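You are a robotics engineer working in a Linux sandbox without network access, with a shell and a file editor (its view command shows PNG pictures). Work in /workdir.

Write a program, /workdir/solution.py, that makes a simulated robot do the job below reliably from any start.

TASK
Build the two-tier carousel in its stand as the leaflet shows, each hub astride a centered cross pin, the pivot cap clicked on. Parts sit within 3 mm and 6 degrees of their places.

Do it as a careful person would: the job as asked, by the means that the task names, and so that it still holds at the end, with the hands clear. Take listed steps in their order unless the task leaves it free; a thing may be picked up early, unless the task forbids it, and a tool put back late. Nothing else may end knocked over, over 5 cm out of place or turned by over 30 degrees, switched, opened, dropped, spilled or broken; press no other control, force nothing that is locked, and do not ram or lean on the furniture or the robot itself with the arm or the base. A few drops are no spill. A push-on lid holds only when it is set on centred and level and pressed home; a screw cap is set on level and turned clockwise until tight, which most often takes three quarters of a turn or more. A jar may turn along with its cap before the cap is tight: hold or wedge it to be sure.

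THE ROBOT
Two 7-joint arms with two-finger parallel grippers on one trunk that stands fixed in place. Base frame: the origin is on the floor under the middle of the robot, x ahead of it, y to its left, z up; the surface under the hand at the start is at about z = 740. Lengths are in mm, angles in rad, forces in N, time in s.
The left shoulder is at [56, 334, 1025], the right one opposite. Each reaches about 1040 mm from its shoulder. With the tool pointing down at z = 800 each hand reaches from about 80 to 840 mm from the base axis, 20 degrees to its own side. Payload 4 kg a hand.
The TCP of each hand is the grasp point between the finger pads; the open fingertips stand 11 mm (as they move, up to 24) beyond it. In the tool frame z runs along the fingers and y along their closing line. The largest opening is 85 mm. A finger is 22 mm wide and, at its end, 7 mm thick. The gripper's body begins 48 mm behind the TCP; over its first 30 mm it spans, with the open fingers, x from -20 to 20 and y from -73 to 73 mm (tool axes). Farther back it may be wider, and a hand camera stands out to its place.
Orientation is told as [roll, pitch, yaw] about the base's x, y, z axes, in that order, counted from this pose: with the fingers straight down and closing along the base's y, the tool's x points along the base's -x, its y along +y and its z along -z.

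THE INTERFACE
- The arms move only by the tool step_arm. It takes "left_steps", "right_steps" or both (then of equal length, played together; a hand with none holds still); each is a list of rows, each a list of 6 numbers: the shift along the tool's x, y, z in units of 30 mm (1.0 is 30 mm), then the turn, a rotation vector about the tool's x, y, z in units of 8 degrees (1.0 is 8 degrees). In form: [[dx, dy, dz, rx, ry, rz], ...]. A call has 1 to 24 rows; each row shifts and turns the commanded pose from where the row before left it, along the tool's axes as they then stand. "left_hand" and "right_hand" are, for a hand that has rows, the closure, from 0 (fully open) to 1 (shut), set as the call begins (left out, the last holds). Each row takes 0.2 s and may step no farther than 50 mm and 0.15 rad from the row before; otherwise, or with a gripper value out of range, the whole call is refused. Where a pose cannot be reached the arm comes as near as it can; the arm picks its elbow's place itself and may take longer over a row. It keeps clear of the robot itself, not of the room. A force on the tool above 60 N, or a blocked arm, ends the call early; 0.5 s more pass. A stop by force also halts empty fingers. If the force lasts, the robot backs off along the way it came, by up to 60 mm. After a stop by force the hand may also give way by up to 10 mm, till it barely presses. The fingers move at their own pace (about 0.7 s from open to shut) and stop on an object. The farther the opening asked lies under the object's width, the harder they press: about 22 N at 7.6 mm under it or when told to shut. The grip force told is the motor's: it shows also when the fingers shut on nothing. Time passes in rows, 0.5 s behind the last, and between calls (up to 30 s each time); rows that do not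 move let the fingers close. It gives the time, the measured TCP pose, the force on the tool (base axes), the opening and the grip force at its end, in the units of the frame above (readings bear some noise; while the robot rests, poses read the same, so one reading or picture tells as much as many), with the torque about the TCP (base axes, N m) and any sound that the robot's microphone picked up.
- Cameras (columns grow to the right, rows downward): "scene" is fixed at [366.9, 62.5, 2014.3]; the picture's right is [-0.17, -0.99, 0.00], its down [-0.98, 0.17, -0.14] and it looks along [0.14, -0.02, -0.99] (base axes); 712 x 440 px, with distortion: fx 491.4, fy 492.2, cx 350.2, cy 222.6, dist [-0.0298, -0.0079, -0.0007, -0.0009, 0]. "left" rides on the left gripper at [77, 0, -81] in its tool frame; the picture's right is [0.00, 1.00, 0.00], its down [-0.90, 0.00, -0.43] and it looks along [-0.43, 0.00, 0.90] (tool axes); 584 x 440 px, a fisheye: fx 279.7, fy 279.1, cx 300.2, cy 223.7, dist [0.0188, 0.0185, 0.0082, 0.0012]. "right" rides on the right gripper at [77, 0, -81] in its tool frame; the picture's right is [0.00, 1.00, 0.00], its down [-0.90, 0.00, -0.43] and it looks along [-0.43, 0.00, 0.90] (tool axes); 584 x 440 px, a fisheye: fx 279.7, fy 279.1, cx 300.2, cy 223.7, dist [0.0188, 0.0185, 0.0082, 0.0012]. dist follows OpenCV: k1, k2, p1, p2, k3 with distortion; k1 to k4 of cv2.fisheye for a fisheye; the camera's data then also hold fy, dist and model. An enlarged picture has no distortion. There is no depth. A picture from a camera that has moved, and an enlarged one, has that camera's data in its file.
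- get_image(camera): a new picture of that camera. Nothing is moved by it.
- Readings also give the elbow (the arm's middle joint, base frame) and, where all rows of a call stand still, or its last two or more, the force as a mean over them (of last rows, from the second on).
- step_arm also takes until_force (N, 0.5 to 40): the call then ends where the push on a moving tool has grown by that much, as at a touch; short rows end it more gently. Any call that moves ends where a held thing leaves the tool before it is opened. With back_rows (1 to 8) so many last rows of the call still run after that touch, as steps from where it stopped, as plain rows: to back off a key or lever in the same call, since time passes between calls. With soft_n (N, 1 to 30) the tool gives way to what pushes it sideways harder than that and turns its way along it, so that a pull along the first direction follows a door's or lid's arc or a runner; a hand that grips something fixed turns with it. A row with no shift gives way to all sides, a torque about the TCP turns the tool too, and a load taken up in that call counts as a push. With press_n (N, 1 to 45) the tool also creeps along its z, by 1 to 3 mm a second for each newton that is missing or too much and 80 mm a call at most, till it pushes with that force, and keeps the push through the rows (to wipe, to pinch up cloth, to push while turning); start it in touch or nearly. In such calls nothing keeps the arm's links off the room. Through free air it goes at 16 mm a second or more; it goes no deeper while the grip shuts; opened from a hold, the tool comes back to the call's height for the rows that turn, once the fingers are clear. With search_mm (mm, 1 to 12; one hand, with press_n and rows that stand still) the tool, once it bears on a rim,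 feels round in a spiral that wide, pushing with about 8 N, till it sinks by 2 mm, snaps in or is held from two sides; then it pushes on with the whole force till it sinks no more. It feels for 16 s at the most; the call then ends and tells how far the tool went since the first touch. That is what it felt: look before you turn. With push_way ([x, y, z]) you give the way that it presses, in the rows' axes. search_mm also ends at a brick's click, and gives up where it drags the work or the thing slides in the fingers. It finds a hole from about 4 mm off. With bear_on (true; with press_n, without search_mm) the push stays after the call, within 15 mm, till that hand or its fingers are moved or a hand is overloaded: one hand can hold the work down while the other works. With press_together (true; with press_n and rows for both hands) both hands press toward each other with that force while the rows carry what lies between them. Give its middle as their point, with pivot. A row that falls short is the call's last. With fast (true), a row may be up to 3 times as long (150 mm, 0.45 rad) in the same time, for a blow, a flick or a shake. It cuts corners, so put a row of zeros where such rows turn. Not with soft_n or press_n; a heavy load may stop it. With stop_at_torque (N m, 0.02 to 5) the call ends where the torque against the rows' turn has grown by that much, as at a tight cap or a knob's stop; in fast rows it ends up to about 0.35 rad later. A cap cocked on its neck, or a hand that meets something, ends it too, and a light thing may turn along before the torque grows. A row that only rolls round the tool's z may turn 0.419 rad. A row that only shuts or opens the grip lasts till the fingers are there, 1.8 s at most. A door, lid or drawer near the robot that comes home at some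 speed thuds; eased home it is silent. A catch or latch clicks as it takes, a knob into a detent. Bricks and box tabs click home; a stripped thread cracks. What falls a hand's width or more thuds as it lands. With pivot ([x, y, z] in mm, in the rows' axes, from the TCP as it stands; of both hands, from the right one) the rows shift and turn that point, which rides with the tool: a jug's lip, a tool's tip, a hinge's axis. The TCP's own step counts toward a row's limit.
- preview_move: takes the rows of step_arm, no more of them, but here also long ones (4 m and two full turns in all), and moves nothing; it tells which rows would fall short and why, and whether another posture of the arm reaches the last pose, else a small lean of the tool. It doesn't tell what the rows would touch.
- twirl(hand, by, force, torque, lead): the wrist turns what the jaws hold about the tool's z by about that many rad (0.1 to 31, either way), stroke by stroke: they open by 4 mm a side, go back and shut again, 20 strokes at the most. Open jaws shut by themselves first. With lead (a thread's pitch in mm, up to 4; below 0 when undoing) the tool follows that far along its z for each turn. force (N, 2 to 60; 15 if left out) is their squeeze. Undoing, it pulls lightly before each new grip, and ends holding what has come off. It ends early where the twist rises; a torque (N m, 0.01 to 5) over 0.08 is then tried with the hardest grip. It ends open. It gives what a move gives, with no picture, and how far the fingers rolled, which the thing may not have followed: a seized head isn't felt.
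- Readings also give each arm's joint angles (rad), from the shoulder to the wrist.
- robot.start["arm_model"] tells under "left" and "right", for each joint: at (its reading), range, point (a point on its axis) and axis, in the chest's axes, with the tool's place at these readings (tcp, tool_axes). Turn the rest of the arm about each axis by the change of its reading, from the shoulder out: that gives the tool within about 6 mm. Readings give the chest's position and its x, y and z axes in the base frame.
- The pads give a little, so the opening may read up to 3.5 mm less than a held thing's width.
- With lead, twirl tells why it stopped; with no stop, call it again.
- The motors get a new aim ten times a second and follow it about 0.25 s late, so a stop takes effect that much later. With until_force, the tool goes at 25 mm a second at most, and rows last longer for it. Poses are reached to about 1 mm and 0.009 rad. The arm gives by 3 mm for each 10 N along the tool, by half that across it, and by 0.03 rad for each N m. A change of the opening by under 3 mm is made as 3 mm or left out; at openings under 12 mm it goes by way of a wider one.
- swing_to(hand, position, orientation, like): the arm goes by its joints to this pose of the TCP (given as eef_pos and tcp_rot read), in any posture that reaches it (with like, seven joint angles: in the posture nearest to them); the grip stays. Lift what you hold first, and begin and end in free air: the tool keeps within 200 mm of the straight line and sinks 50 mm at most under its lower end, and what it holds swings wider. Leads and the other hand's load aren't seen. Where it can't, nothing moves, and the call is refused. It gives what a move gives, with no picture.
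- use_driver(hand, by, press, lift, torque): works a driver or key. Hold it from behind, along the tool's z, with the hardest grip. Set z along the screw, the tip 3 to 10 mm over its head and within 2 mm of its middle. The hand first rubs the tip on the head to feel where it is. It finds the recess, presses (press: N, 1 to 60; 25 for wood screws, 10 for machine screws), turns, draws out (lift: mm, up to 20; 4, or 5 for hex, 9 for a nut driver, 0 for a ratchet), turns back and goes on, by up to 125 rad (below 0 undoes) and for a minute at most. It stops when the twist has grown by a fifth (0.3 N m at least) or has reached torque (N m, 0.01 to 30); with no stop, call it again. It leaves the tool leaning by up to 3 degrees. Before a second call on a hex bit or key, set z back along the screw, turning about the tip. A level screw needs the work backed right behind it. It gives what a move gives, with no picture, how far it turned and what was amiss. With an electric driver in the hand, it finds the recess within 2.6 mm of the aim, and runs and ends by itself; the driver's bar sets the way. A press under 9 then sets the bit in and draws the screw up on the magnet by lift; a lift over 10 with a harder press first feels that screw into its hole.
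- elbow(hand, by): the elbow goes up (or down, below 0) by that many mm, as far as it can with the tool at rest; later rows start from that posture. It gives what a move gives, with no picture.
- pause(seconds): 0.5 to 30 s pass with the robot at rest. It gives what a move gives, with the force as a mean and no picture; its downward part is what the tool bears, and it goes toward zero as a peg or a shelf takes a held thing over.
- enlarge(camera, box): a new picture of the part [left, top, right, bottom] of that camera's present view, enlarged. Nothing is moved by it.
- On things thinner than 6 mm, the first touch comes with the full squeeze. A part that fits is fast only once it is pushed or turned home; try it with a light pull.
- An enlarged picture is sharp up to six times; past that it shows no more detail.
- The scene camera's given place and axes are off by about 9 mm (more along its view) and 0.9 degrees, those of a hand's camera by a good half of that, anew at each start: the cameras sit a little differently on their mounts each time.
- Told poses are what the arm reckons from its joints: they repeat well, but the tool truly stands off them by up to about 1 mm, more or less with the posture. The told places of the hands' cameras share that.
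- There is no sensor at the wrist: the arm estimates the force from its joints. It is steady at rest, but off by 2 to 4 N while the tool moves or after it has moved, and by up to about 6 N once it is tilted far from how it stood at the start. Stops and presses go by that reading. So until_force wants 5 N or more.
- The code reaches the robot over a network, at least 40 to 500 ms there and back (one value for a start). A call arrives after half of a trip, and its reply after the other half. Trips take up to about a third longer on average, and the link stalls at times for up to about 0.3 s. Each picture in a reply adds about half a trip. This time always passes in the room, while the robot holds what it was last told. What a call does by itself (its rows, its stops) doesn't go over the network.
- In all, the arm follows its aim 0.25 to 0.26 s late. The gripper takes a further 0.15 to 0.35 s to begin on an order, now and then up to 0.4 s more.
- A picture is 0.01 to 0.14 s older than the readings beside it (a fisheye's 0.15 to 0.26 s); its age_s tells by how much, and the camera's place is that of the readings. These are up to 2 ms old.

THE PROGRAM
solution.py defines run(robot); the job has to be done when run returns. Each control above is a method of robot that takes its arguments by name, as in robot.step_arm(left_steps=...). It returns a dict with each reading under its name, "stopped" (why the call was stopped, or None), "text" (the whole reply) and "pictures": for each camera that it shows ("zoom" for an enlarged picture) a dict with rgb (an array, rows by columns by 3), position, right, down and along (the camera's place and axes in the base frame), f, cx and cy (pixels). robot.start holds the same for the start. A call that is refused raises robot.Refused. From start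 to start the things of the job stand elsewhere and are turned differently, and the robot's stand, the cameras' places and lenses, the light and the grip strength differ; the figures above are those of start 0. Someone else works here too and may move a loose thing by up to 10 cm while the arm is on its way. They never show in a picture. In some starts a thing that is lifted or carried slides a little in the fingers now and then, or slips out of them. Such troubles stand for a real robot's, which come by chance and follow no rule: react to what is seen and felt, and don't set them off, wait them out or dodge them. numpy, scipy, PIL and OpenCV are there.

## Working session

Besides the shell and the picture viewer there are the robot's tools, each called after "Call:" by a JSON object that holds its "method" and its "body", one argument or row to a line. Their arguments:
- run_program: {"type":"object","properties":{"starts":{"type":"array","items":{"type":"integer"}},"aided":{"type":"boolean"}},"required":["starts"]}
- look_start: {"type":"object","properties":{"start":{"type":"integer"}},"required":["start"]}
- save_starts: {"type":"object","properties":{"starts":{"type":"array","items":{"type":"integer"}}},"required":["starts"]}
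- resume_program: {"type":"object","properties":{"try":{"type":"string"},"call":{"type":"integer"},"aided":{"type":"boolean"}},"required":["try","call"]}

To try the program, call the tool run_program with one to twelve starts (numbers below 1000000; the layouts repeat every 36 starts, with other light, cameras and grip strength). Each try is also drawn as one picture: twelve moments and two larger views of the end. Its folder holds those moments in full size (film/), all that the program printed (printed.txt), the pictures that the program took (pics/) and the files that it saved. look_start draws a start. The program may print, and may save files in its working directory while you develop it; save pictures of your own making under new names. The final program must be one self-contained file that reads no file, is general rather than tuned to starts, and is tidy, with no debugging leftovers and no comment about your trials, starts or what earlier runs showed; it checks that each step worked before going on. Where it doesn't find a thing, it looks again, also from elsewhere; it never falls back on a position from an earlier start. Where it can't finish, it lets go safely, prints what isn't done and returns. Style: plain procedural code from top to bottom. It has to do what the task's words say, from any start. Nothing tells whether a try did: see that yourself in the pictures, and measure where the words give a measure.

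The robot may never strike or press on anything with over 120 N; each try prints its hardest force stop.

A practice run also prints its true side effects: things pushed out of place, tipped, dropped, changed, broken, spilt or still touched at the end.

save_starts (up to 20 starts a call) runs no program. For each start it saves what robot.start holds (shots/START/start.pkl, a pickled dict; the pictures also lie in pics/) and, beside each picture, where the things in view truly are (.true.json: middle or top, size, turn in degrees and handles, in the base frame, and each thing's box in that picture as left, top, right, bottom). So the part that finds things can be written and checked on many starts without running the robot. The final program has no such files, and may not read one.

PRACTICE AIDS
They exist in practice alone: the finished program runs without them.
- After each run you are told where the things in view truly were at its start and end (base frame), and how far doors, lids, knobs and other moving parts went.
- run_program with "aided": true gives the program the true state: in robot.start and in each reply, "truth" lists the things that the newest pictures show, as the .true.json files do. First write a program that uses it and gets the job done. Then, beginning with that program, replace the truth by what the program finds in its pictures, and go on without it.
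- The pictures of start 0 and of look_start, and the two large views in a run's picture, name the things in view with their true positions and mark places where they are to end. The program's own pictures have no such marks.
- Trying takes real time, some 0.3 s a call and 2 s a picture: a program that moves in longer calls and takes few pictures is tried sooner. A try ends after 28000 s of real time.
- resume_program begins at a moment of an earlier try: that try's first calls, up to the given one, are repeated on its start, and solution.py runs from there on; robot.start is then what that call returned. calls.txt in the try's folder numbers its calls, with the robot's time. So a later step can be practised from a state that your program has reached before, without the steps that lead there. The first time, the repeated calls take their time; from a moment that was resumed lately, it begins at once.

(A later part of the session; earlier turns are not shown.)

```bash
cd /workdir && cat src/e_handle.py src/f_run.py
```

```text
# ---------------------------------------------------------------- handling the parts

LEAN = math.radians(42)
WIDTHS = dict(pole=19.0, pin=6.0, hub=30.0, tray=62.0, partition=5.0, collar=32.0, cap=27.0)
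ALONG_PIN = np.array([[0, 1, 0, 0], [0, 0, 1, 0], [1, 0, 0, 0], [0, 0, 0, 1.0]])
HOVER = 55.0
LET_GO = dict(pole=0.0, pin=21.5, hub=0.0, tray=0.0, partition=1.0, collar=0.5, cap=0.5)


def jaw_room(kind):
    return WIDTHS[kind] + (16 if kind in ("partition", "pin") else 20)


def spins(count):
    return [turn(z=2 * math.pi * k / count) for k in range(count)]


def grasps(name):
    """The tool poses, in the part's frame, by which it can be held, each with a liking for it."""
    kind = kind_of(name)
    on_floor = parts[name][2, 3] < floor_under(kind, parts[name]) + WIDTHS[kind] / 2 + 9

    def pinch(x, z, tilt=LEAN):
        return shift(x, 0, z) @ lean(tilt) @ shift(-11 * np.sign(tilt), 0, -fingertip(WIDTHS[kind]))

    if kind == "pole":
        down = math.atan2(-parts[name][2, 1], -parts[name][2, 0])
        return [(turn(z=down + roll) @ pinch(-8 if on_floor else -3.6, z, tilt), (1 - 2 * abs(abs(roll) - 0.4)) * (z / 95) ** 2)
                for roll in (0, 0.12, -0.12, 0.25, -0.25, 0.4, -0.4, 0.55, -0.55)
                for z, tilt in ((95, 0.785), (95, 0.68), (80, 0.9), (68, 1.0))]
    if kind == "pin":
        return [(end @ turn(z=roll) @ ALONG_PIN @ pinch(-7, -depth), (1 - abs(roll)) * (depth / 8.5) ** 2)
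                for end in (np.eye(4), turn(y=math.pi)) for roll in (0, 0.2, -0.2, 0.35, -0.35)
                for depth in ((5.5, 2.4, 1.4) if on_floor else (8.5,))]
    if kind == "partition":
        return [(spin @ pinch(x - 5 * np.sign(tilt), 5, tilt), (1 - (x / 48) ** 2) * (1 - 0.3 * abs(tilt)))
                for spin in spins(2) for x in (0, 25, -25, 38, -38) for tilt in (0, 0.12, -0.12, 0.25, -0.25, 0.5, -0.5, 0.72, -0.72)]
    count, x, z = dict(hub=(4, -0.2, 18.0), tray=(4, -1.3, 6.5), collar=(24, 0, 5.2), cap=(24, 0, 2.7))[kind]
    return [(spin @ pinch(x, z), 1.0) for spin in spins(count)]


def site(name):
    """Where a part belongs: the part that takes it, its possible poses on that, and its gates, which are the distances from
    there at which it has to enter something."""
    kind, number = kind_of(name), int((name.split() + [1])[1]) - 1
    hole = HOLES[number // 4 if kind == "partition" else number]
    if kind == "pole":
        return "socket", spins(2), [FOOT]
    if kind == "pin":
        rolls = (0, 0.35, -0.35, 0.7, -0.7)
        return "pole", [shift(z=hole) @ spin @ turn(x=roll) @ inv(ALONG_PIN) @ end for spin in spins(2) for roll in rolls
                        for end in (np.eye(4), turn(y=math.pi))], [PIN_HALF + POLE_R]
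    if kind == "partition":
        slot = turn(z=(0, 2, 1, 3)[number % 4] * QUARTER) @ shift(SLOT_R, 0, TRAY_FLOOR + 25)
        return "tray %d" % (number // 4 + 1), [slot @ spin for spin in spins(2)], [TRAY_TOP - TRAY_FLOOR]
    if kind == "tray":
        hub = inv(parts["pole"]) @ parts["hub %d" % (number + 1)]
        seat = shift(*carry(hub, (0, 0, HUB_FLANGE))) @ turn(z=heading(hub))
        return "pole", [seat @ spin for spin in spins(4)], [POLE_TOP - seat[2, 3], HUB_TOP - HUB_FLANGE]
    hub = hole + 3 - HUB_SLOT
    height, count = dict(hub=(hub, 2), collar=(hub + HUB_FLANGE + TRAY_FLOOR + 50, 24), cap=(POLE_TOP - CAP_BORE, 24))[kind]
    return "pole", [shift(z=height) @ spin for spin in spins(count)], [POLE_TOP - height] + [HUB_SLOT] * (kind == "hub")


def outward(kind, seat, in_hand):
    """The direction in which a held part comes away from its seat."""
    return seat[:3, 2] * (np.sign(inv(in_hand)[2, 3]) if kind == "pin" else 1)


def withdrawn(kind, seat, in_hand, back):
    """The tool's pose while the part that it holds is still that far from its seat."""
    return shift(*back * outward(kind, seat, in_hand)) @ seat @ inv(in_hand)


def placing_way(kind, seat, in_hand, gates):
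    way = [withdrawn(kind, seat, in_hand, back) for back in np.linspace(gates[0] + 22, LET_GO[kind], 2 + int(gates[0] / 70))]
    return way + [way[-1] @ shift(z=-50)]


def taking_way(name, grasp):
    return [shift(z=HOVER) @ parts[name] @ grasp, parts[name] @ grasp]


def choose(name):
    """How well the better hand serves both for taking a part and for fitting it; that hand, its grasps, and a liking for each."""
    kind, (base, seats, gates) = kind_of(name), site(name)
    options, liking = map(np.array, zip(*grasps(name)))
    for failed in job.get("shunned", []):
        liking *= [0.2 if norm(gap(failed, parts[name] @ grasp)[3:]) < 0.5 else 1 for grasp in options]
    floor = floor_under(kind, parts[name])
    best = (0, None, None, None)
    for hand in HANDS:
        taking = postures(hand, [taking_way(name, grasp) for grasp in options], jaw_room(kind), (name, *HANDS), floor)[1]
        able = [k for k in np.argsort(-taking * liking)[:max(3, 170 // len(seats))] if taking[k] > 0]
        if able:
            ways = [placing_way(kind, parts[base] @ seat, inv(options[k]), gates) for k in able for seat in seats]
            placing = liking[able] * postures(hand, ways, jaw_room(kind), (name, *HANDS))[1].reshape(len(able), -1).max(1)
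            merit = np.max(taking[able] * placing) * (1.0 if (hand == "left") == (parts[name][1, 3] > 0) else 0.6)
            best = max(best, (merit, hand, options[able], placing), key=lambda choice: choice[0])
    return best


def plan_holes():
    """The socket takes the pole either way round; its frame is turned to the way that suits both the pole and the pins."""
    lying, merits = parts["pole"], []
    sockets = [parts["socket"], parts["socket"] @ turn(z=QUARTER)]
    for socket in sockets:
        parts.update(socket=socket, pole=socket)
        pins = min(choose("pin 1")[0], choose("pin 2")[0])
        parts["pole"] = lying
        merits.append(pins * choose("pole")[0] ** 0.5)
    parts["socket"] = sockets[np.argmax(merits)]


# ---------------------------------------------------------------- measuring at close range

PLAY = dict(socket=[2, 2, 0.7, 0.003, 0.003, 0.02], pole=[1.2, 1.2, 0.4, 0.005, 0.005, 0.01], tray=[1.5, 1.5, 1, 0.012, 0.012, 0.02])


def refit(kind, guess, views, spread, basis, others):
    """A fit near the guess, or one farther off where that is clearly better."""
    near = fit(kind, guess, views, spread, basis, others)
    far = fit(kind, guess, views, np.multiply(spread, 4), basis, others)
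    if far[1] > near[1] + 0.03:
        far = fit(kind, far[0], views, spread, basis, others)
    return far if far[1] > near[1] + 0.07 else near


def upsets(kind, pose):
    """Poses in which a part that has fallen may lie, and look much the same from above."""
    if kind == "partition":
        return [pose @ shift(-5 * end, 0, 7 * abs(end)) @ turn(y=0.125 * end) @ turn(x=side) for end in (0, 1, -1) for side in (0, 0.1, -0.1)]
    if kind == "pole":
        return [pose @ turn(z=roll) for roll in np.arange(-1.5, 1.6, 0.25)] + [shift(z=z) @ pose for z in (-12, 8, 12)]
    if kind == "pin":
        slopes = [(0, 0), (12, 0), (-12, 0), *product([3], (0.09, -0.09)), *product((6, -6), (0.25, -0.25))]
        return [shift(z=z) @ pose @ turn(pitch, yaw) for z, pitch in slopes for yaw in (0, 0.12, -0.12)]
    return []


def neighbours(name, point):
    """The things that may hide some of a part from a camera that looks at this point."""
    return [(kind_of(other), pose) for other, pose in parts.items() if other != name and distance(MODELS[kind_of(other)], pose, point) < 150]


def measure(name, views, spread, basis=None, needed=SEEN, elsewhere=()):
    """Refits a part to the views, and tells whether it was seen there. It may also be at one of the poses listed elsewhere."""
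    others = neighbours(name, carry(views[0]["tool"], (40, 0, -20)))
    results = [refit(kind_of(name), guess, views, spread, basis, others) for guess in [parts[name], *elsewhere]]
    pose, support = max(results, key=lambda result: result[1] + 0.05 * (result is results[0]))
    if support > needed:
        displace(name, pose @ inv(parts[name]))
    return support > needed


def pads(hand):
    """A frame, in the tool's, between the finger pads and level with the held part."""
    name, in_hand = held[hand]
    return shift(z=fingertip(WIDTHS[kind_of(name)]) - 10) @ turn(y=math.atan2(in_hand[0, 2], in_hand[2, 2]))


def measure_load(hand, view):
    """Refits the held part in the hand, and tells whether it was seen there. A partition shows only its edge."""
    name, in_hand = held[hand]
    kind = kind_of(name)
    others = [(kind_of(other), inv(view["tool"]) @ parts[other]) for other in ("pole", "socket") if other in parts]
    spread = [0.01, 0.3, 0.01, 0.004, 0.0001, 0.004] if kind == "partition" else [0.6, 0.3, 1.5, 0.004, 0.015, 0.03 if kind == "pole" else 0.004]
    pose, support = refit(kind, in_hand, [dict(view, tool=np.eye(4), floor=-1000, load=[])], spread, pads(hand), others)
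    if support > SEEN:
        held[hand] = (name, pose)
    return support > SEEN


def witness(hand):
    """The other hand looks from the side how a pin or a partition lies in the fingers, which their own camera sees end on."""
    (name, in_hand), other = held[hand], other_hand(hand)
    kind, base, where = kind_of(name), site(name)[0], tool(hand)
    point = carry(where @ in_hand, (0, 0, -15 * (kind == "partition")))
    choices = list(product((0, math.pi), (0, 0.35, -0.35, 0.7, -0.7), (1.0, 1.2), (170, 280, 420)))
    bearing = math.atan2(where[1, 1], where[0, 1])
    try:
        begin(other, [[shift(*point) @ turn(z=bearing + side + aslant) @ lean(tilt) @ shift(z=-far)] for side, aslant, tilt, far in choices],
              np.array([math.exp(-abs(aslant) - far / 500) for _, aslant, _, far in choices]))
    except NoWay:
        return
    view = look(other, point, 90)
    seen, support = fit(kind_of(base), parts[base], [view], [1.5, 1.5, 1.5, 0.001, 0.001, 0.001], None, neighbours(base, point))
    if support > SEEN:
        view["tool"] = parts[base] @ inv(seen) @ view["tool"]
    pose, support = refit(kind, where @ in_hand, [view], [1.5, 0.05, 2.5, 0.001, 0.03, 0.001], where @ pads(hand), neighbours(name, point))
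    if support > SEEN:
        held[hand] = (name, inv(where) @ pose)
    for posture in session["path"][-2::-1]:
        swing(other, posture)


def stereo(hand, point, radius, floor=0.0, reach=30, orbit=False):
    """Two pictures of a point, from left and right of where the tool is; in an orbit the tool turns round the point."""
    def aside(share):
        return shift(*point) @ turn(z=0.17 * share) @ shift(*-point) @ aim[hand] if orbit else aim[hand] @ shift(y=reach * share)

    views = []
    for pose in [farthest(hand, [aside(side * k / 3) for k in (1, 2, 3)]) for side in (1, -1)]:
        move(hand, pose)
        views.append(look(hand, point, radius, floor))
    return views


def close_up(hand, name):
    """Two pictures of a part that lies under the fingers. They stand aside for a partition, so that both its ends show."""
    middle, (point, radius) = aim[hand], focus(kind_of(name), parts[name])
    if kind_of(name) == "partition" and name not in fitted:
        move(hand, farthest(hand, [shift(z=3 * k) @ shift(*-10 * k * unit(middle[:3, 0] * [1, 1, 0])) @ middle for k in (1, 2, 3, 4)]))
    views = stereo(hand, point, radius, floor_under(kind_of(name), parts[name]), 50 if kind_of(name) == "partition" and name in fitted else 30)
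    move(hand, middle)
    return views


# ---------------------------------------------------------------- taking and fitting a part

TRIES = [(0, 0, 0), (0, 0, 0), (1, 0, 0), (-1, 0, 0), (0, 0, 1), (0, 0, -1), (0, 0.8, 0), (0, -0.8, 0), (2, 0, 0), (-2, 0, 0), (0, 0, 2), (0, 0, -2)]


def take(hand, name, grasp):
    """Shuts the fingers, which are round the part."""
    width = WIDTHS[kind_of(name)]
    offset = gap(tool(hand), parts[name] @ grasp)
    grip(hand, max(0.0, width - 10))
    if not -3.5 < now[hand + "_width"] - width < 1.5:
        raise Trouble("the fingers missed the %s" % name)
    opening[hand] = round(now[hand + "_width"])
    held[hand] = (name, shift(offset[0], 0, offset[2]) @ inv(grasp))
    del parts[name]
    fitted.pop(name, None)


def release(hand):
    name, in_hand = held.pop(hand)
    parts[name] = tool(hand) @ in_hand
    grip(hand, jaw_room(kind_of(name)))


def hover(name):
    """Brings open fingers over a loose part and measures it there. Returns the hand and its grasp."""
    kind = kind_of(name)
    if kind == "pole":
        plan_holes()
    merit, hand, options, liking = choose(name)
    twin = [other for other in parts if kind_of(other) == kind and other not in fitted][-1]
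    if not merit and twin != name:
        parts[name], parts[twin] = parts[twin], parts[name]
        merit, hand, options, liking = choose(name)
    if not merit:
        raise NoWay("neither hand can take the %s to its place" % name)
    park(other_hand(hand))
    grip(hand, jaw_room(kind))
    ways = [taking_way(name, grasp) for grasp in options]
    grasp = options[begin(hand, ways, liking, skip=[name], floor=floor_under(kind, parts[name]))]
    tilt = 0.03 if job["upset"] else 0.02 if kind in ("partition", "pole") else 0.003
    spread, basis = [2, 2, 1.2 if job["upset"] else 0.7, tilt, tilt, 0.025], shift(*focus(kind, parts[name])[0])
    if not measure(name, close_up(hand, name), spread, basis, CLEARLY, upsets(kind, parts[name]) if job["upset"] else ()):
        raise Lost("the %s is not where it was" % name)
    return hand, grasp


def fetch(name):
    """Picks a loose part up. If it lies much otherwise than was thought, the grasp is chosen anew."""
    kind, expected = kind_of(name), parts[name]
    hand, grasp = hover(name)
    if np.any(np.abs(gap(expected, parts[name])) > [6, 6, 6, 0.15, 0.15, 0.15]):
        hand, grasp = hover(name)
    point, radius = focus(kind, parts[name])
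    try:
        for height in (30, 0):
            goal = shift(z=height) @ parts[name] @ grasp
            if move(hand, goal, 5, until_force=7) if height else settle(hand, goal):
                raise Trouble("the fingers met something at the %s" % name)
            view = look(hand, point, radius, floor_under(kind, parts[name]))
            if not measure(name, [view], [0.5, 0.5, 0.4, 0.003, 0.003, 0.005], shift(*point), CLEARLY):
                raise Lost("the %s is no longer under the fingers" % name)
        job.update(hand=hand, origin=parts[name], grasp=shift(*LET_GO[kind] * outward(kind, np.eye(4), inv(grasp))) @ grasp)
        take(hand, name, grasp)
    except Trouble:
        job["shunned"].append(aim[hand])
        grip(hand, jaw_room(kind))
        move(hand, shift(z=HOVER) @ aim[hand])
        raise
    if move(hand, shift(z=25) @ aim[hand], 4, until_force=15):
        raise Trouble("the %s did not come up freely" % name)
    move(hand, farthest(hand, [shift(z=HOVER * k / 3) @ aim[hand] for k in (1, 2, 3)]), 15)


def seat_of(name):
    base, seats, _ = site(name)
    return parts[base] @ seats[job["seat"]]


def target(hand, back):
    """The tool's pose while its load is still that far from its seat."""
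    name, in_hand = held[hand]
    return withdrawn(kind_of(name), seat_of(name), in_hand, back)


def way_out(name):
    return outward(kind_of(name), seat_of(name), inv(job["grasp"]))


def still_out(hand, name):
    """How far a part, held or not, is from its seat."""
    pose = tool(hand) @ held[hand][1] if hand in held else parts[name]
    ends = [(-55, 0, 0), (55, 0, 0)] if kind_of(name) == "partition" else [(0, 0, 0)]
    return max((carry(pose, ends) - carry(seat_of(name), ends)) @ way_out(name))


def sight(hand, twice=False):
    """Looks at the held part and at what takes it, and refits both. A tray hides the pole till it is on it."""
    name, in_hand = held[hand]
    kind, (base, _, gates) = kind_of(name), site(name)
    hiding = kind == "tray" and still_out(hand, name) > gates[0] - 30
    height, radius = dict(pole=(0, 75), partition=(-10, 120), tray=(25, 65)).get(kind, (0, 55))
    point = carry(tool(hand) @ in_hand, (0, 0, height))
    views = stereo(hand, point, radius, orbit=kind == "tray") if twice and not hiding else [look(hand, point, radius)]
    if not measure_load(hand, views[-1]) and kind != "partition":
        raise Trouble("the %s is not seen in the hand" % name)
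    if not hiding:
        views = [dict(view, load=[(kind, view["tool"] @ held[hand][1])]) for view in views]
        if not measure(base, views, np.multiply(PLAY[kind_of(base)], 1 if twice else 0.35)) and twice and kind != "tray":
            raise Trouble("the %s is not where it was" % base)


def line_up(hand, gate):
    """Lines the held part up by sight in front of a gate."""
    name = held[hand][0]
    if move(hand, target(hand, gate + 20), 5, until_force=10):
        raise Trouble("the %s sticks on its way in" % name)
    sight(hand, twice=gate == site(name)[2][0] or kind_of(name) == "tray")
    move(hand, target(hand, gate + 12))


def enter(hand, gate):
    """Feeds the held part through a gate; where it catches, it backs off, looks again and tries a little aside."""
    name = held[hand][0]
    kind = kind_of(name)
    for number, (ahead, across, spin) in enumerate(sorted(TRIES, key=lambda step: kind == "pole" and any(step[:2]))):
        in_hand = held[hand][1]
        closing = in_hand[1, :3]
        aside = shift(*ahead * np.cross(closing, (0, 0, 1)) + across * closing) @ turn(z=spin * dict(pole=0.05, partition=0.004).get(kind, 0.02))
        if not settle(hand, target(hand, gate + 2.5) @ in_hand @ aside @ inv(in_hand)):
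            move(hand, target(hand, max(gate - 5.5, 0)) @ in_hand @ aside @ inv(in_hand), 1.2, until_force=7)
        sight(hand)
        if still_out(hand, name) < gate - 3.5:
            held[hand] = (name, held[hand][1] @ inv(aside))
            return
        move(hand, shift(*8 * way_out(name)) @ aim[hand], 4)
        if number == 1 and kind in ("pin", "partition"):
            witness(hand)
        line_up(hand, gate)
    if kind == "hub" and gate == HUB_SLOT:
        held[hand] = (name, held[hand][1] @ turn(z=QUARTER))
    raise Trouble("the %s does not go in" % name)


def present(hand):
    """Takes the held part to where it starts on its way in."""
    name, in_hand = held[hand]
    kind, (base, seats, gates) = kind_of(name), site(name)
    job["seat"] = begin(hand, [placing_way(kind, parts[base] @ seat, in_hand, gates) for seat in seats])


def feed(hand):
    """Takes the held part through each gate that is still ahead, feeds it in as far as it can be held, and lets it go."""
    name = held[hand][0]
    kind, (base, _, gates) = kind_of(name), site(name)
    for gate in gates:
        if still_out(hand, name) > gate - 3.5:
            line_up(hand, gate)
            enter(hand, gate)
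    short = max(0, (carry(seat_of(name), job["grasp"][:3, 3]) - target(hand, 0)[:3, 3]) @ way_out(name))
    if still_out(hand, name) > short + 10:
        move(hand, target(hand, short + 6), 5, until_force=10)
    move(hand, target(hand, short), 1.5, until_force=7)
    sight(hand)
    if still_out(hand, name) > short + dict(pole=15, tray=6, partition=12, collar=10, cap=6).get(kind, 2.5):
        raise Trouble("the %s does not go home" % name)
    release(hand)
    fitted[name] = base


def misfit(hand, name):
    """Stands back from a part that is let go at its place, and measures how far off its seat it is: in mm, or in twos of degrees."""
    kind, (base, _, gates) = kind_of(name), site(name)
    grip(hand, jaw_room(kind))
    for back in (50, 75):
        move(hand, parts[name] @ job["grasp"] @ shift(z=-back), 5, until_force=10)
        views = close_up(hand, name)
        measure(base, views, PLAY[kind_of(base)])
        caught = [shift(*gate * way_out(name)) @ seat_of(name) for gate in gates if gate < 25]
        if measure(name, views, [1, 1, 1.5, 0.012, 0.012, 0.015], elsewhere=caught):
            offset = gap(seat_of(name), parts[name]) * [1, 1, 1, 29, 29, 29]
            offset[2] = offset[2] if kind == "pin" else max(0, offset[2] - 0.7)
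            return np.abs(offset).max()
    del fitted[name]
    raise Lost("the %s is not seen in its place" % name)


def regrasp(hand, name):
    """Takes a part anew that is part way in; a pin, by its end."""
    if move(hand, parts[name] @ job["grasp"] @ shift(z=-6), 5, until_force=8) or settle(hand, parts[name] @ job["grasp"]):
        raise Trouble("the fingers met something at the %s" % name)
    take(hand, name, job["grasp"])


def withdraw(hand):
    """Draws the held part out of what takes it."""
    name = held[hand][0]
    if "seat" in job:
        left = site(name)[2][0] + 22 - still_out(hand, name)
        if left > 2 and move(hand, shift(*left * way_out(name)) @ aim[hand], 5, until_force=15):
            raise Trouble("the %s does not come out again" % name)


def put_back(hand):
    """Sets the held part down where it was taken from."""
    place = job["origin"] @ inv(held[hand][1])
    begin(hand, [[shift(z=HOVER) @ place]])
    move(hand, shift(z=20) @ place, 5, until_force=7)
    measure_load(hand, look(hand, *focus(kind_of(held[hand][0]), tool(hand) @ held[hand][1])))
    move(hand, shift(z=0.5) @ job["origin"] @ inv(held[hand][1]), 3, until_force=7)
    release(hand)
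    move(hand, shift(z=HOVER) @ aim[hand])


def recover():
    """After a mishap: gets the held part clear of the carousel, and looks again where the stand is."""
    hand = job.get("hand")
    if hand in held:
        withdraw(hand)
        if kind_of(held[hand][0]) == "partition":
            witness(hand)
        else:
            put_back(hand)
    if job.pop("seat", None) is not None:
        refind_stand()


def is_lost(name, trouble):
    """Whether a part has to be searched for. One that slipped over its place, or over where it lay, is first looked for there."""
    if not isinstance(trouble, Slip):
        return isinstance(trouble, Lost)
    if "seat" in job:
        parts[name], fitted[name] = parts[name] if kind_of(name) == "pin" else seat_of(name), site(name)[0]
    elif norm(parts[name][:2, 3] - job["origin"][:2, 3]) < 30:
        parts[name] = job["origin"]
    else:
        return True
    return False


def install(name):
    """Takes a part to its place and sees that it sits there. After a mishap it goes on from wherever the part then is."""
    job.clear()
    job.update(upset=False, shunned=[])
    allowed, lost = 1.3 if kind_of(name) == "pin" else 2.2, False
    for _ in range(12):
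        if lost:
            refind(name)
        try:
            lost = False
            if name not in fitted:
                recover()
                if not held:
                    fetch(name)
                present(job["hand"])
            elif misfit(job["hand"], name) < allowed:
                return
            else:
                allowed = min(3.0, allowed + 0.2)
                regrasp(job["hand"], name)
            feed(job["hand"])
        except Trouble as trouble:
            print("Trouble: %s." % trouble)
            job["upset"], lost = True, is_lost(name, trouble)
    raise Trouble("the %s could not be fitted" % name)


def press_cap():
    """Presses the cap straight down with shut fingers, harder each time, till it clicks."""
    top = shift(*carry(parts["cap"], (0, 0, CAP_TOP + 35)))
    choices = list(product(spins(12), (0.0, 0.12, 0.25)))
    ways = [[top @ spin @ lean(tilt) @ shift(z=-fingertip(6))] for spin, tilt in choices]
    liking = np.array([1 - 2 * tilt for _, tilt in choices])
    hand = handier(ways, liking)
    above = ways[begin(hand, ways, liking)][0]
    grip(hand, 0)
    for force in (25, 35, 45):
        move(hand, shift(z=-31) @ above, 8, until_force=8)
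        call("step_arm", **{hand + "_steps": [[0.0] * 6] * 8}, press_n=force, push_way=(-above[2, :3]).tolist())
        move(hand, shift(z=40) @ aim[hand])
        aim[hand] = tool(hand)
        if job["clicked"]:
            return
    raise Trouble("the cap does not click on")


def connect(robot):
    now.update(robot.start)
    session.update({"robot": robot, "at rest": True, "lenses": robot.start["pictures"]})
    for hand in HANDS:
        learn_arm(hand, robot.start)
        aim[hand], opening[hand], mount_error[hand] = tool(hand), 85.0, np.zeros(6)
# ---------------------------------------------------------------- the job

STEPS = ["pole", "pin 1", "hub 1", "tray 1", "partition 1", "partition 2", "partition 3", "partition 4", "collar 1",
         "pin 2", "hub 2", "tray 2", "partition 5", "partition 6", "partition 7", "partition 8", "collar 2", "cap"]


def stand_clear():
    """Sets down what is still held, and takes both hands away."""
    for hand in HANDS:
        try:
            if hand in held:
                withdraw(hand)
                put_back(hand)
        except Trouble:
            if hand in held:
                move(hand, shift(z=-300) @ aim[hand], 5, until_force=7)
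                release(hand)
                move(hand, aim[hand] @ shift(z=-50))
        try:
            park(hand)
        except Trouble as trouble:
            print("Trouble: %s." % trouble)


def run(robot):
    connect(robot)
    left = list(STEPS)
    try:
        survey()
        while left:
            install(left[0])
            left.pop(0)
        press_cap()
        print("The carousel is built.")
    except Trouble as trouble:
        print("Stopped: %s. Not done: %s." % (trouble, ", ".join(left + ["the cap's click"])))
    stand_clear()
```

```bash
cd /workdir; cat dev/build.py dev/log.py dev/r_drop2.py dev/env.py dev/show.sh dev/fits.py; ls runs
```

```text
"""build.py [devscript]: concatenates src/*.py (+ dev logging + a dev script) into solution.py"""
import sys,glob
s="\n\n".join(open(f).read().rstrip("\n")+"\n" for f in sorted(glob.glob('/workdir/src/*.py')))
if len(sys.argv)>1:
    s+="\n\n"+open('/workdir/dev/log.py').read()
    for f in sys.argv[1:]:
        if f!='log': s+="\n\n"+open(f).read()
open('/workdir/solution.py','w').write(s)
compile(s,'solution.py','exec')
import pickle as _pickle, time as _time
np.set_printoptions(suppress=True, precision=2, linewidth=170)
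_LOG = open("log.txt", "a")
_DEV = dict(n=0, views=0, fits=0)
def say(*a):
    _LOG.write(" ".join(map(str, a)) + "\n"); _LOG.flush()
_print = print
def print(*a):
    say("PRINT", *a)
    if not str(a[0]).startswith("Trouble"): _print(*a)
def desc(T):
    return f"{np.round(T[:3,3],2)} rpy {np.round(Rotation.from_matrix(T[:3,:3]).as_euler('xyz',degrees=True),2)}"
_call = call
def call(control, **a):
    try: r = _call(control, **a)
    except session["robot"].Refused as e:
        say("  REFUSED", control, e); _DEV["n"] += 1; raise
    except Slip as e:
        _DEV["n"] += 1; say(f"  #{_DEV['n']} t{now['time']:.0f} SLIP in {control}", e, desc(parts[str(e).split(" slipped")[0][4:]]), now["text"].splitlines()[-1][:150]); raise
    _DEV["n"] += 1
    if control == "swing_to" and np.abs(joints(a["hand"]) - a["like"]).max() > 0.3: say("  POSTURE DIFFERS", np.array(a["like"]))
    h = a.get("hand") or a.get("camera") or ("left" if "left_steps" in a else "right" if "right_steps" in a else _DEV.get("h", "right")); _DEV["h"] = h
    o = {k: v for k, v in a.items() if k not in ("hand", "camera", "position", "orientation", "like", h + "_steps", "seconds")}
    if control == "pause": say(f"  #{_DEV['n']} pause miss", gap(aim[h], tool(h)) * [1,1,1,57.3,57.3,57.3], "F", now[h+'_force'])
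    elif control != "enlarge":
        say(f"  #{_DEV['n']} t{now['time']:.0f} {control[:5]} {h[0]} n{len(a.get(h + '_steps', []))} {o or ''} p{now[h+'_eef_pos']} F{now[h+'_force']} M{now[h+'_moment']} w{now[h+'_width']} q{np.round(joints(h),2)}", r or "", now.get("sound", "") or "")
        pass
    extra = [l for l in now["text"].splitlines() if not l.startswith(("left_", "right_", "chest", "time", "stopped in row", "left joints", "right joints"))]
    if extra and control not in ("enlarge", "get_image"): say("     text:", " | ".join(extra))
    return r
def pack(v):
    return dict(v, image=cv2.imencode(".png", np.round(np.exp(v["image"]) - 12).astype(np.uint8))[1])
_look = look
def look(*a, **k):
    v = _look(*a, **k); v["id"] = _DEV["n"]
    _pickle.dump(pack(v), open(f"v{v['id']:04d}.pkl", "wb"))
    return v
def snapshot(tag):
    _pickle.dump(dict(n=_DEV["n"], parts=parts, held=held, fitted=fitted, job=job, aim=aim, opening=opening, arms=arms, furniture=furniture, mount_error=mount_error,
                      session={k: v for k, v in session.items() if k != "robot"}), open(f"s_{tag}.pkl", "wb"))
    say("SNAPSHOT", tag, "call", _DEV["n"])
def restore(robot, path):
    s = _pickle.load(open(path, "rb")); _DEV["n"] = s["n"]; now.update(robot.start); session.update(s["session"], robot=robot)
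    fitted.update(s.get("fitted", {})); job.update(s.get("job", {}))
    for k in ("parts", "held", "aim", "opening", "arms", "mount_error"): globals()[k].update(s[k])
    furniture[:] = s["furniture"]
_fit = refit
def refit(kind, guess, views, spread, basis=None, others=()):
    t = _time.time(); pose, support = _fit(kind, guess, views, spread, basis, others)
    if _DEV.get("fitlog", True):
        _DEV["fits"] += 1; ids = [v.get("id") for v in views]; inhand = np.allclose(views[0]["tool"], np.eye(4))
        b = guess if basis is None else basis
        say(f"   fit{_DEV['fits']} {kind}{' INHAND' if inhand else ''} v{ids} s={support:.2f} d={np.round(gap(b, pose @ inv(guess) @ b) * [1,1,1,57.3,57.3,57.3], 2)} {desc(pose)} {_time.time()-t:.1f}s")
        _pickle.dump(dict(kind=kind, guess=guess, pose=pose, ids=ids, spread=spread, basis=basis, others=others, inhand=inhand, support=support, floor=views[0]["floor"], mount=dict(mount_error)), open(f"f{_DEV['fits']:04d}.pkl", "wb"))
    return pose, support
_survey = survey
def survey():
    _DEV["fitlog"] = False; t = _time.time(); _survey(); _DEV["fitlog"] = True
    say("survey took", round(_time.time() - t), "mount", {h: np.round(m * [1,1,1,57.3,57.3,57.3], 2) for h, m in mount_error.items()})
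    for n, p in parts.items(): say("   ", n, desc(p))
    snapshot("survey")

def _traced(f):
    def g(*a, **k):
        say(">>", f.__name__, *[x for x in a if isinstance(x, (str, float))])
        try: r = f(*a, **k)
        except Trouble as e:
            if not hasattr(e, "told"): say("TROUBLE in", f.__name__, e); e.told = 1; _DEV["tr"] = _DEV.get("tr", 0) + 1; snapshot("trouble%d" % _DEV["tr"])
            raise
        if f.__name__ == "misfit": say("RESULT", a[1], round(r, 2), gap(seat_of(a[1]), parts[a[1]]) * [1, 1, 1, 57.3, 57.3, 57.3])
        if f.__name__ == "refind": say("REFOUND", a[0], desc(parts[a[0]]))
        if f.__name__ == "fetch": snapshot(a[0].replace(" ", "") + "_held")
        return r
    return g
for _n in "hover search fetch present enter feed misfit regrasp withdraw put_back refind refind_stand witness recover press_cap".split(): globals()[_n] = _traced(globals()[_n])
_install = install
def install(name):
    say("=====", name); _install(name); snapshot(name.replace(" ", ""))
_move = move
_dropped = set()
_R = None
DROP = lambda name: not name.startswith("partition") or name[-1] in "257"
def aside(name): return np.zeros(3)
def move(hand, goal, pace=25.0, **o):
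    import sys
    global _R
    _R = _R or np.random.default_rng(int(abs(now["left_eef_pos"][0]) * 10))
    if hand in held and sys._getframe(1).f_code.co_name == "fetch" and pace == 15 and held[hand][0] not in _dropped and DROP(held[hand][0]):
        name = held[hand][0]; _dropped.add(name)
        h = _R.uniform(0, 40); _move(hand, shift(*aside(name) + [0, 0, h]) @ aim[hand], 15)
        name, in_hand = held.pop(hand); opening[hand] = WIDTHS[kind_of(name)] + 3.5
        rows = [(gap(aim[hand], shift(z=5) @ aim[hand]) / ROW_UNITS).tolist()] * 5
        call("step_arm", **{hand + "_steps": rows, hand + "_hand": 1 - opening[hand] / 85}); aim[hand] = shift(z=25) @ aim[hand]
        parts[name] = tool(hand) @ in_hand; say("DROP", name, "from", round(25 + h))
        raise Slip("the %s was dropped" % name)
    return _move(hand, goal, pace, **o)
import glob,pickle,time,sys,json
for _f in sorted(glob.glob('/workdir/src/*.py')): exec(compile(open(_f).read(),_f,'exec'))
np.set_printoptions(suppress=True,precision=2,linewidth=170)
def desc(T): return f"{np.round(T[:3,3],2)} rpy {np.round(Rotation.from_matrix(T[:3,:3]).as_euler('xyz',degrees=True),2)}"
def sheet(ims,cols,out='/workdir/dev/m.png'):
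    ims=list(ims); h=max(i.shape[0] for i in ims); w=max(i.shape[1] for i in ims)
    ims=[np.pad(i,((0,h-i.shape[0]),(0,w-i.shape[1]),(0,0))) for i in ims]
    while len(ims)%cols: ims.append(ims[0]*0)
    cv2.imwrite(out,np.vstack([np.hstack(ims[i:i+cols]) for i in range(0,len(ims),cols)]))
def picture(v):
    return np.clip((np.exp(v['image'])-12)*(150/np.percentile(np.exp(v['image']),70)),0,255).astype(np.uint8)[...,::-1].copy()
def overlay(things,v,size=None,text=''):
    im=picture(v)
    for (kind,pose,others),col in zip(things,[(0,0,255),(0,255,0),(255,0,0),(0,255,255)]*9):
        runs=visible_edges(kind,pose,v,others)
        for run in project(v,runs)[0]:
            for p in run[1::4]: cv2.circle(im,tuple(int(round(c*8)) for c in p),9,col,-1,cv2.LINE_AA,3)
    im=im[::-1,::-1].copy()
    im=cv2.resize(im,(size,size),interpolation=cv2.INTER_AREA) if size else im
    cv2.putText(im,text,(3,12),0,0.42,(0,255,255),1)
    return im
def offline(n=0):
    s=pickle.load(open(f'/workdir/shots/{n}/start.pkl','rb')); now.update(s)
    for h in HANDS: learn_arm(h,s); opening[h]=85; mount_error[h]=np.zeros(6)
    return s
def loadview(f):
    v=pickle.load(open(f,'rb')); v.setdefault('load',[]); v['image']=np.log(cv2.imdecode(v['image'],cv2.IMREAD_COLOR).astype(np.float32)+12); return v
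def loadviews(run): return [loadview(f) for f in sorted(glob.glob(f'/workdir/runs/{run}/v0*.pkl'))]
def loadstate(f):
    s=pickle.load(open(f,'rb')); session.update(s['session'])
    for k in ("parts", "held", "aim", "opening", "arms", "mount_error"): globals()[k].clear(); globals()[k].update(s[k])
    furniture[:]=s['furniture']; fitted.clear(); fitted.update(s.get('fitted',{})); job.update(s.get('job',{}))
def loadfit(run,n,also=()):
    f=pickle.load(open(f'/workdir/runs/{run}/f{n:04d}.pkl','rb')); mount_error.update(f['mount'])
    vs=[dict(loadview(f'/workdir/runs/{run}/v{i:04d}.pkl'),floor=f['floor']) for i in f['ids']]
    if f['inhand']: vs=[dict(v,tool=np.eye(4),load=[]) for v in vs]
    f['views']=vs; return f
import re
def state(run,tag):
    loadstate(f'/workdir/runs/{run}/s_{tag}.pkl'); n=pickle.load(open(f'/workdir/runs/{run}/s_{tag}.pkl','rb'))['n']
    for l in open(f'/workdir/runs/{run}/log.txt'):
        m=re.match(r'\s+#(\d+) t\d+ \S+ (\w) .*q\[([^\]]*)\]',l)
        if m and int(m[1])<=n:
            h={'r':'right','l':'left'}[m[2]]; now[h+'_joint angles']=np.array(m[3].split(),float)
    for h in HANDS:
        now[h+'_eef_pos']=aim[h][:3,3]; now[h+'_tcp_rot']=Rotation.from_matrix((aim[h]@lean(0))[:3,:3]).as_euler('xyz')
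#!/bin/bash
# show.sh RUN FROM [TO]: log lines without joints/moments
sed -n "/$2/,/${3:-NEVER}/p" /workdir/runs/$1/log.txt | sed -E 's/ q\[[^]]*\]//; s/ M\[[^]]*\]//; s/ [0-9.]+s$//; s/\{.until_force.: /uf/; s/ +/ /g; s/\{.(right|left)_hand.: ([0-9.]{1,4})[0-9]*\}/g\2/' | sed -E "s/ stopped in row ([0-9]+) .*as much as was asked.*/ TOUCH\1/" | grep -v -e " pause " -e "text: .*joints allow a turn[^|]*|  *stopped in row.*" -e "text: .*TOUCH" | cut -c1-190
"""fits.py run size n1 n2 ... : overlays of the logged fits (n.k = only view k)"""
exec(open('/workdir/dev/env.py').read())
run,size=sys.argv[1],int(sys.argv[2]); ims=[]
for a in sys.argv[3:]:
    if a[0]=='v': ims.append(overlay([],loadview(f'/workdir/runs/{run}/v{int(a[1:]):04d}.pkl'),size,a)); continue
    n,_,k=a.partition('.'); f=loadfit(run,int(n))
    for v in (f['views'] if not k else [f['views'][int(k)]]): ims.append(overlay([(f['kind'],f['pose'],f['others'])],v,size,f"fit{n} {f['kind']} v{v['id']} {f['support']:.2f}"))
sheet(ims,min(len(ims),max(1,1760//size)))
002_start1
003_start0
004_start0
005_start0
006_start0
007_start19
008_start19
009_start13
009_start6
009_start8
010_start11
010_start12
010_start13
010_start16
010_start2
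010_start6
010_start8
010_start9
011_start0
011_start11
011_start2
011_start8
012_start0
012_start11
012_start2
012_start8
013_start11
013_start19
013_start8
014_start11
015_start0
015_start11
015_start2
015_start8
016_start2
017_start2
018_start1
018_start10
018_start3
018_start4
018_start5
018_start6
018_start7
018_start9
019_start1
019_start10
019_start11
019_start3
019_start4
019_start6
019_start7
019_start9
020_start13
020_start16
020_start2
021_start10
021_start15
021_start4
021_start9
```

```bash
cd /workdir && cat dev/sim.py; nproc; free -g; ls runs/021* | head -30
```

```text
"""Kinematic stand-in for the robot: sim.py N... (0..19 true layouts, >=100 synthetic)"""
exec(open('/workdir/dev/env.py').read())
def layout(n):
    r=np.random.default_rng(n); U=r.uniform
    if n<100:
        th=json.load(open(f'/workdir/shots/{n}/pics/000_scene.true.json'))['things']
        g=lambda k:[(*t['centre'][:2],math.radians(t['yaw'])) for t in th if k in t['name']]
        stand,kit,par,trays=g('stand')[0],g('pole')[0],g('partition')[0],g('carousel tray')
    else:
        X,Y=50*r.choice([0,1,2,3,3,0]),50*r.choice([0,1,2,3,4,0,4])
        par=(615+X+U(0,20),286+Y,U(-.12,.07)); stand=(364+X+U(-85,20),-110+Y+U(-55,75),U(0,7))
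        stand=(max(stand[0],320),*stand[1:])
        kit=(665+X+U(-10,30),-410+Y+U(-45,35),U(-.1,.1))
        trays=[(345+X+U(-30,35),max(205+Y+U(-45,85),stand[1]+300),U(0,7)),(340+X+U(-25,30),min(-490+Y+U(-75,75),stand[1]-260),U(0,7))]
    P=lambda p,z=0: shift(p[0],p[1],z)@turn(z=p[2])
    K=P(kit); out={'tray 1':P(trays[0],740),'tray 2':P(trays[1],740),'socket':P(stand,796),'pole':K@shift(0,117.5,781.5)@LYING}
    for i in range(8): out[f'partition {i+1}']=P(par,771)@shift(y=-36*i)
    for nm,x,y in [('hub 1',-85,117),('hub 2',-85,44),('collar 1',-85,-30),('collar 2',-85,-103),('cap',-5,-200)]: out[nm]=K@shift(x,y,760)
    for nm,x in [('pin 1',-110),('pin 2',-70)]: out[nm]=K@shift(x,-178,775)@LYING
    return out,par,kit
class Sim:
    class Refused(Exception): pass
    def __init__(s,n):
        s.start=pickle.load(open(f'/workdir/shots/{n%20}/start.pkl','rb')); s.q={h:np.array(s.start[h+'_joint angles']) for h in HANDS}; s.w={h:85 for h in HANDS}; s.t=0; s.notes=[]
    def out(s,stopped=None,text=''):
        d=dict(stopped=stopped,text=text,time=s.t)
        for h in HANDS:
            T=forward(h,s.q[h])[0][0]; d[h+'_eef_pos']=T[:3,3]; d[h+'_tcp_rot']=Rotation.from_matrix((T@lean(0))[:3,:3]).as_euler('xyz'); d[h+'_joint angles']=s.q[h]; d[h+'_width']=s.w[h]
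        return d
    def pause(s,seconds): s.t+=seconds; return s.out()
    def swing_to(s,hand,position,orientation,like):
        s.t+=1+np.abs(s.q[hand]-like).max()/0.4; T=shift(*position); T[:3,:3]=Rotation.from_euler('xyz',orientation).as_matrix()
        s.q[hand]=solve(hand,np.array([like]),(T@lean(0))[None],6)[0][0]; return s.out()
    def step_arm(s,**a):
        h='left' if 'left_steps' in a else 'right'; text='snap' if 'press_n' in a else ''
        if h+'_hand' in a:
            s.w[h]=85*(1-a[h+'_hand'])
            if sys._getframe(3).f_code.co_name=='take': s.w[h]=WIDTHS[kind_of(sys._getframe(3).f_locals['name'])]
        T=aim[h]; rows=a[h+'_steps']; s.t+=0.7+0.2*len(rows)
        if np.abs(rows).max()>0:
            qs=[]
            for r in rows:
                T=T@nudge(np.array(r)*ROW_UNITS); q,ok=solve(h,s.q[h][None],T[None],5)
                if not ok[0] or slack(h,q)[0]<-0.08 and (q[0,3]<0.08 or q[0,3]>0.3):
                    s.notes.append(f"{CUR[0]}: OUT OF REACH in {sys._getframe(3).f_code.co_name} q{q[0]}"); return s.out(None,'out of reach')
                s.q[h]=q[0]; qs.append(q[0])
            skip=[CUR[0]] if h not in held else []
            room=clearance(h,np.array(qs),opening[h],None,skip,TABLE_Z).min(0); names=['floor','trunk','leaflet']+[p for p in parts if p not in skip]+['other']
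            fn=sys._getframe(3).f_code.co_name; hs=hand_skin(opening[h]); hs=hs[hs[:,2]<-45]; cl=np.concatenate([carry(t,hs) for t in forward(h,np.array(qs))[0]])
            for p,pose in parts.items():
                d=distance(MODELS[kind_of(p)],pose,cl).min()
                if d<12: key=(kind_of(CUR[0]),kind_of(p)); BODY[key]=min(BODY.get(key,(99,)),(round(d),fn))
            if room.min()<0.5: s.notes.append(f"{CUR[0]}: TOUCH {names[room.argmin()]} {room.min():.1f} in {sys._getframe(3).f_code.co_name}")
        return s.out(None,text)
CUR=['']; BODY={}
def look(hand,point,radius,floor=0.0): rest(); return dict(tool=tool(hand),hand=hand)
def measure(*a,**k): return True
def measure_load(*a,**k): return True
def fit(kind,guess,*a,**k): return guess,1.0
def refind_stand(): pass
def refind(name): pass
_begin=begin; EASE={}
def begin(hand,ways,liking=1.0,**k):
    b=_begin(hand,ways,liking,**k); f=sys._getframe(1).f_code.co_name
    if f in('fetch','present'): EASE.setdefault(CUR[0],[]).append((hand[0],float(slack(hand,joints(hand)[None])[0])))
    return b
_choose=choose; MERIT=[]
def choose(*a):
    r=_choose(*a); MERIT.append(r[0]); return r
def simulate(n,steps=None):
    for d in (parts,held,fitted,job,EASE,MERIT,BODY): d.clear()
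    robot=Sim(n); connect(robot); now.update(robot.out()); P,par,kit=layout(n); parts.update(P)
    for h in HANDS: aim[h]=tool(h)
    furniture[1:]=[(LEAFLET,shift(kit[0]-40+85,0,TABLE_Z)@turn(y=0.47))]
    t=time.time(); errs=[]
    def print_(x): errs.append(f"{CUR[0]}: {x}")
    globals()['print']=print_
    try:
        for name in STEPS:
            CUR[0]=name; install(name)
        CUR[0]='press'; press_cap(); stand_clear(); res='ok'
    except Trouble as e: res='FAILED '+str(e)
    del globals()['print']
    print(n,res,f"t{robot.t:.0f} cpu{time.time()-t:.0f}",''.join(v[0][0] for v in EASE.values()),f"stand {P['socket'][:2,3].round()} {math.degrees(heading(P['socket']))%90:.0f} par {par[0]:.0f},{par[1]:.0f} kit {kit[0]:.0f},{kit[1]:.0f},{math.degrees(kit[2]):.0f}")
    print('     merit',' '.join('%.0f'%(100*m) for m in MERIT))
    if 0: print('     body',' '.join(f'{a[:4]}/{b[:4]}:{d}({f})' for (a,b),(d,f) in BODY.items()))
    for e in dict.fromkeys(errs+robot.notes): print('    ',e)
    sys.stdout.flush()
if __name__=='__main__':
    for n in sys.argv[1:]: simulate(int(n))
2
               total        used        free      shared  buff/cache   available
Mem:               3           0           3           0           0           3
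Swap:              0           0           0
runs/021_start10:
calls.txt
f0001.pkl
f0002.pkl
f0003.pkl
f0004.pkl
f0005.pkl
f0006.pkl
f0007.pkl
f0008.pkl
f0009.pkl
f0010.pkl
f0011.pkl
f0012.pkl
f0013.pkl
f0014.pkl
f0015.pkl
f0016.pkl
f0017.pkl
f0018.pkl
f0019.pkl
f0020.pkl
f0021.pkl
f0022.pkl
f0023.pkl
f0024.pkl
f0025.pkl
f0026.pkl
f0027.pkl
f0028.pkl
```

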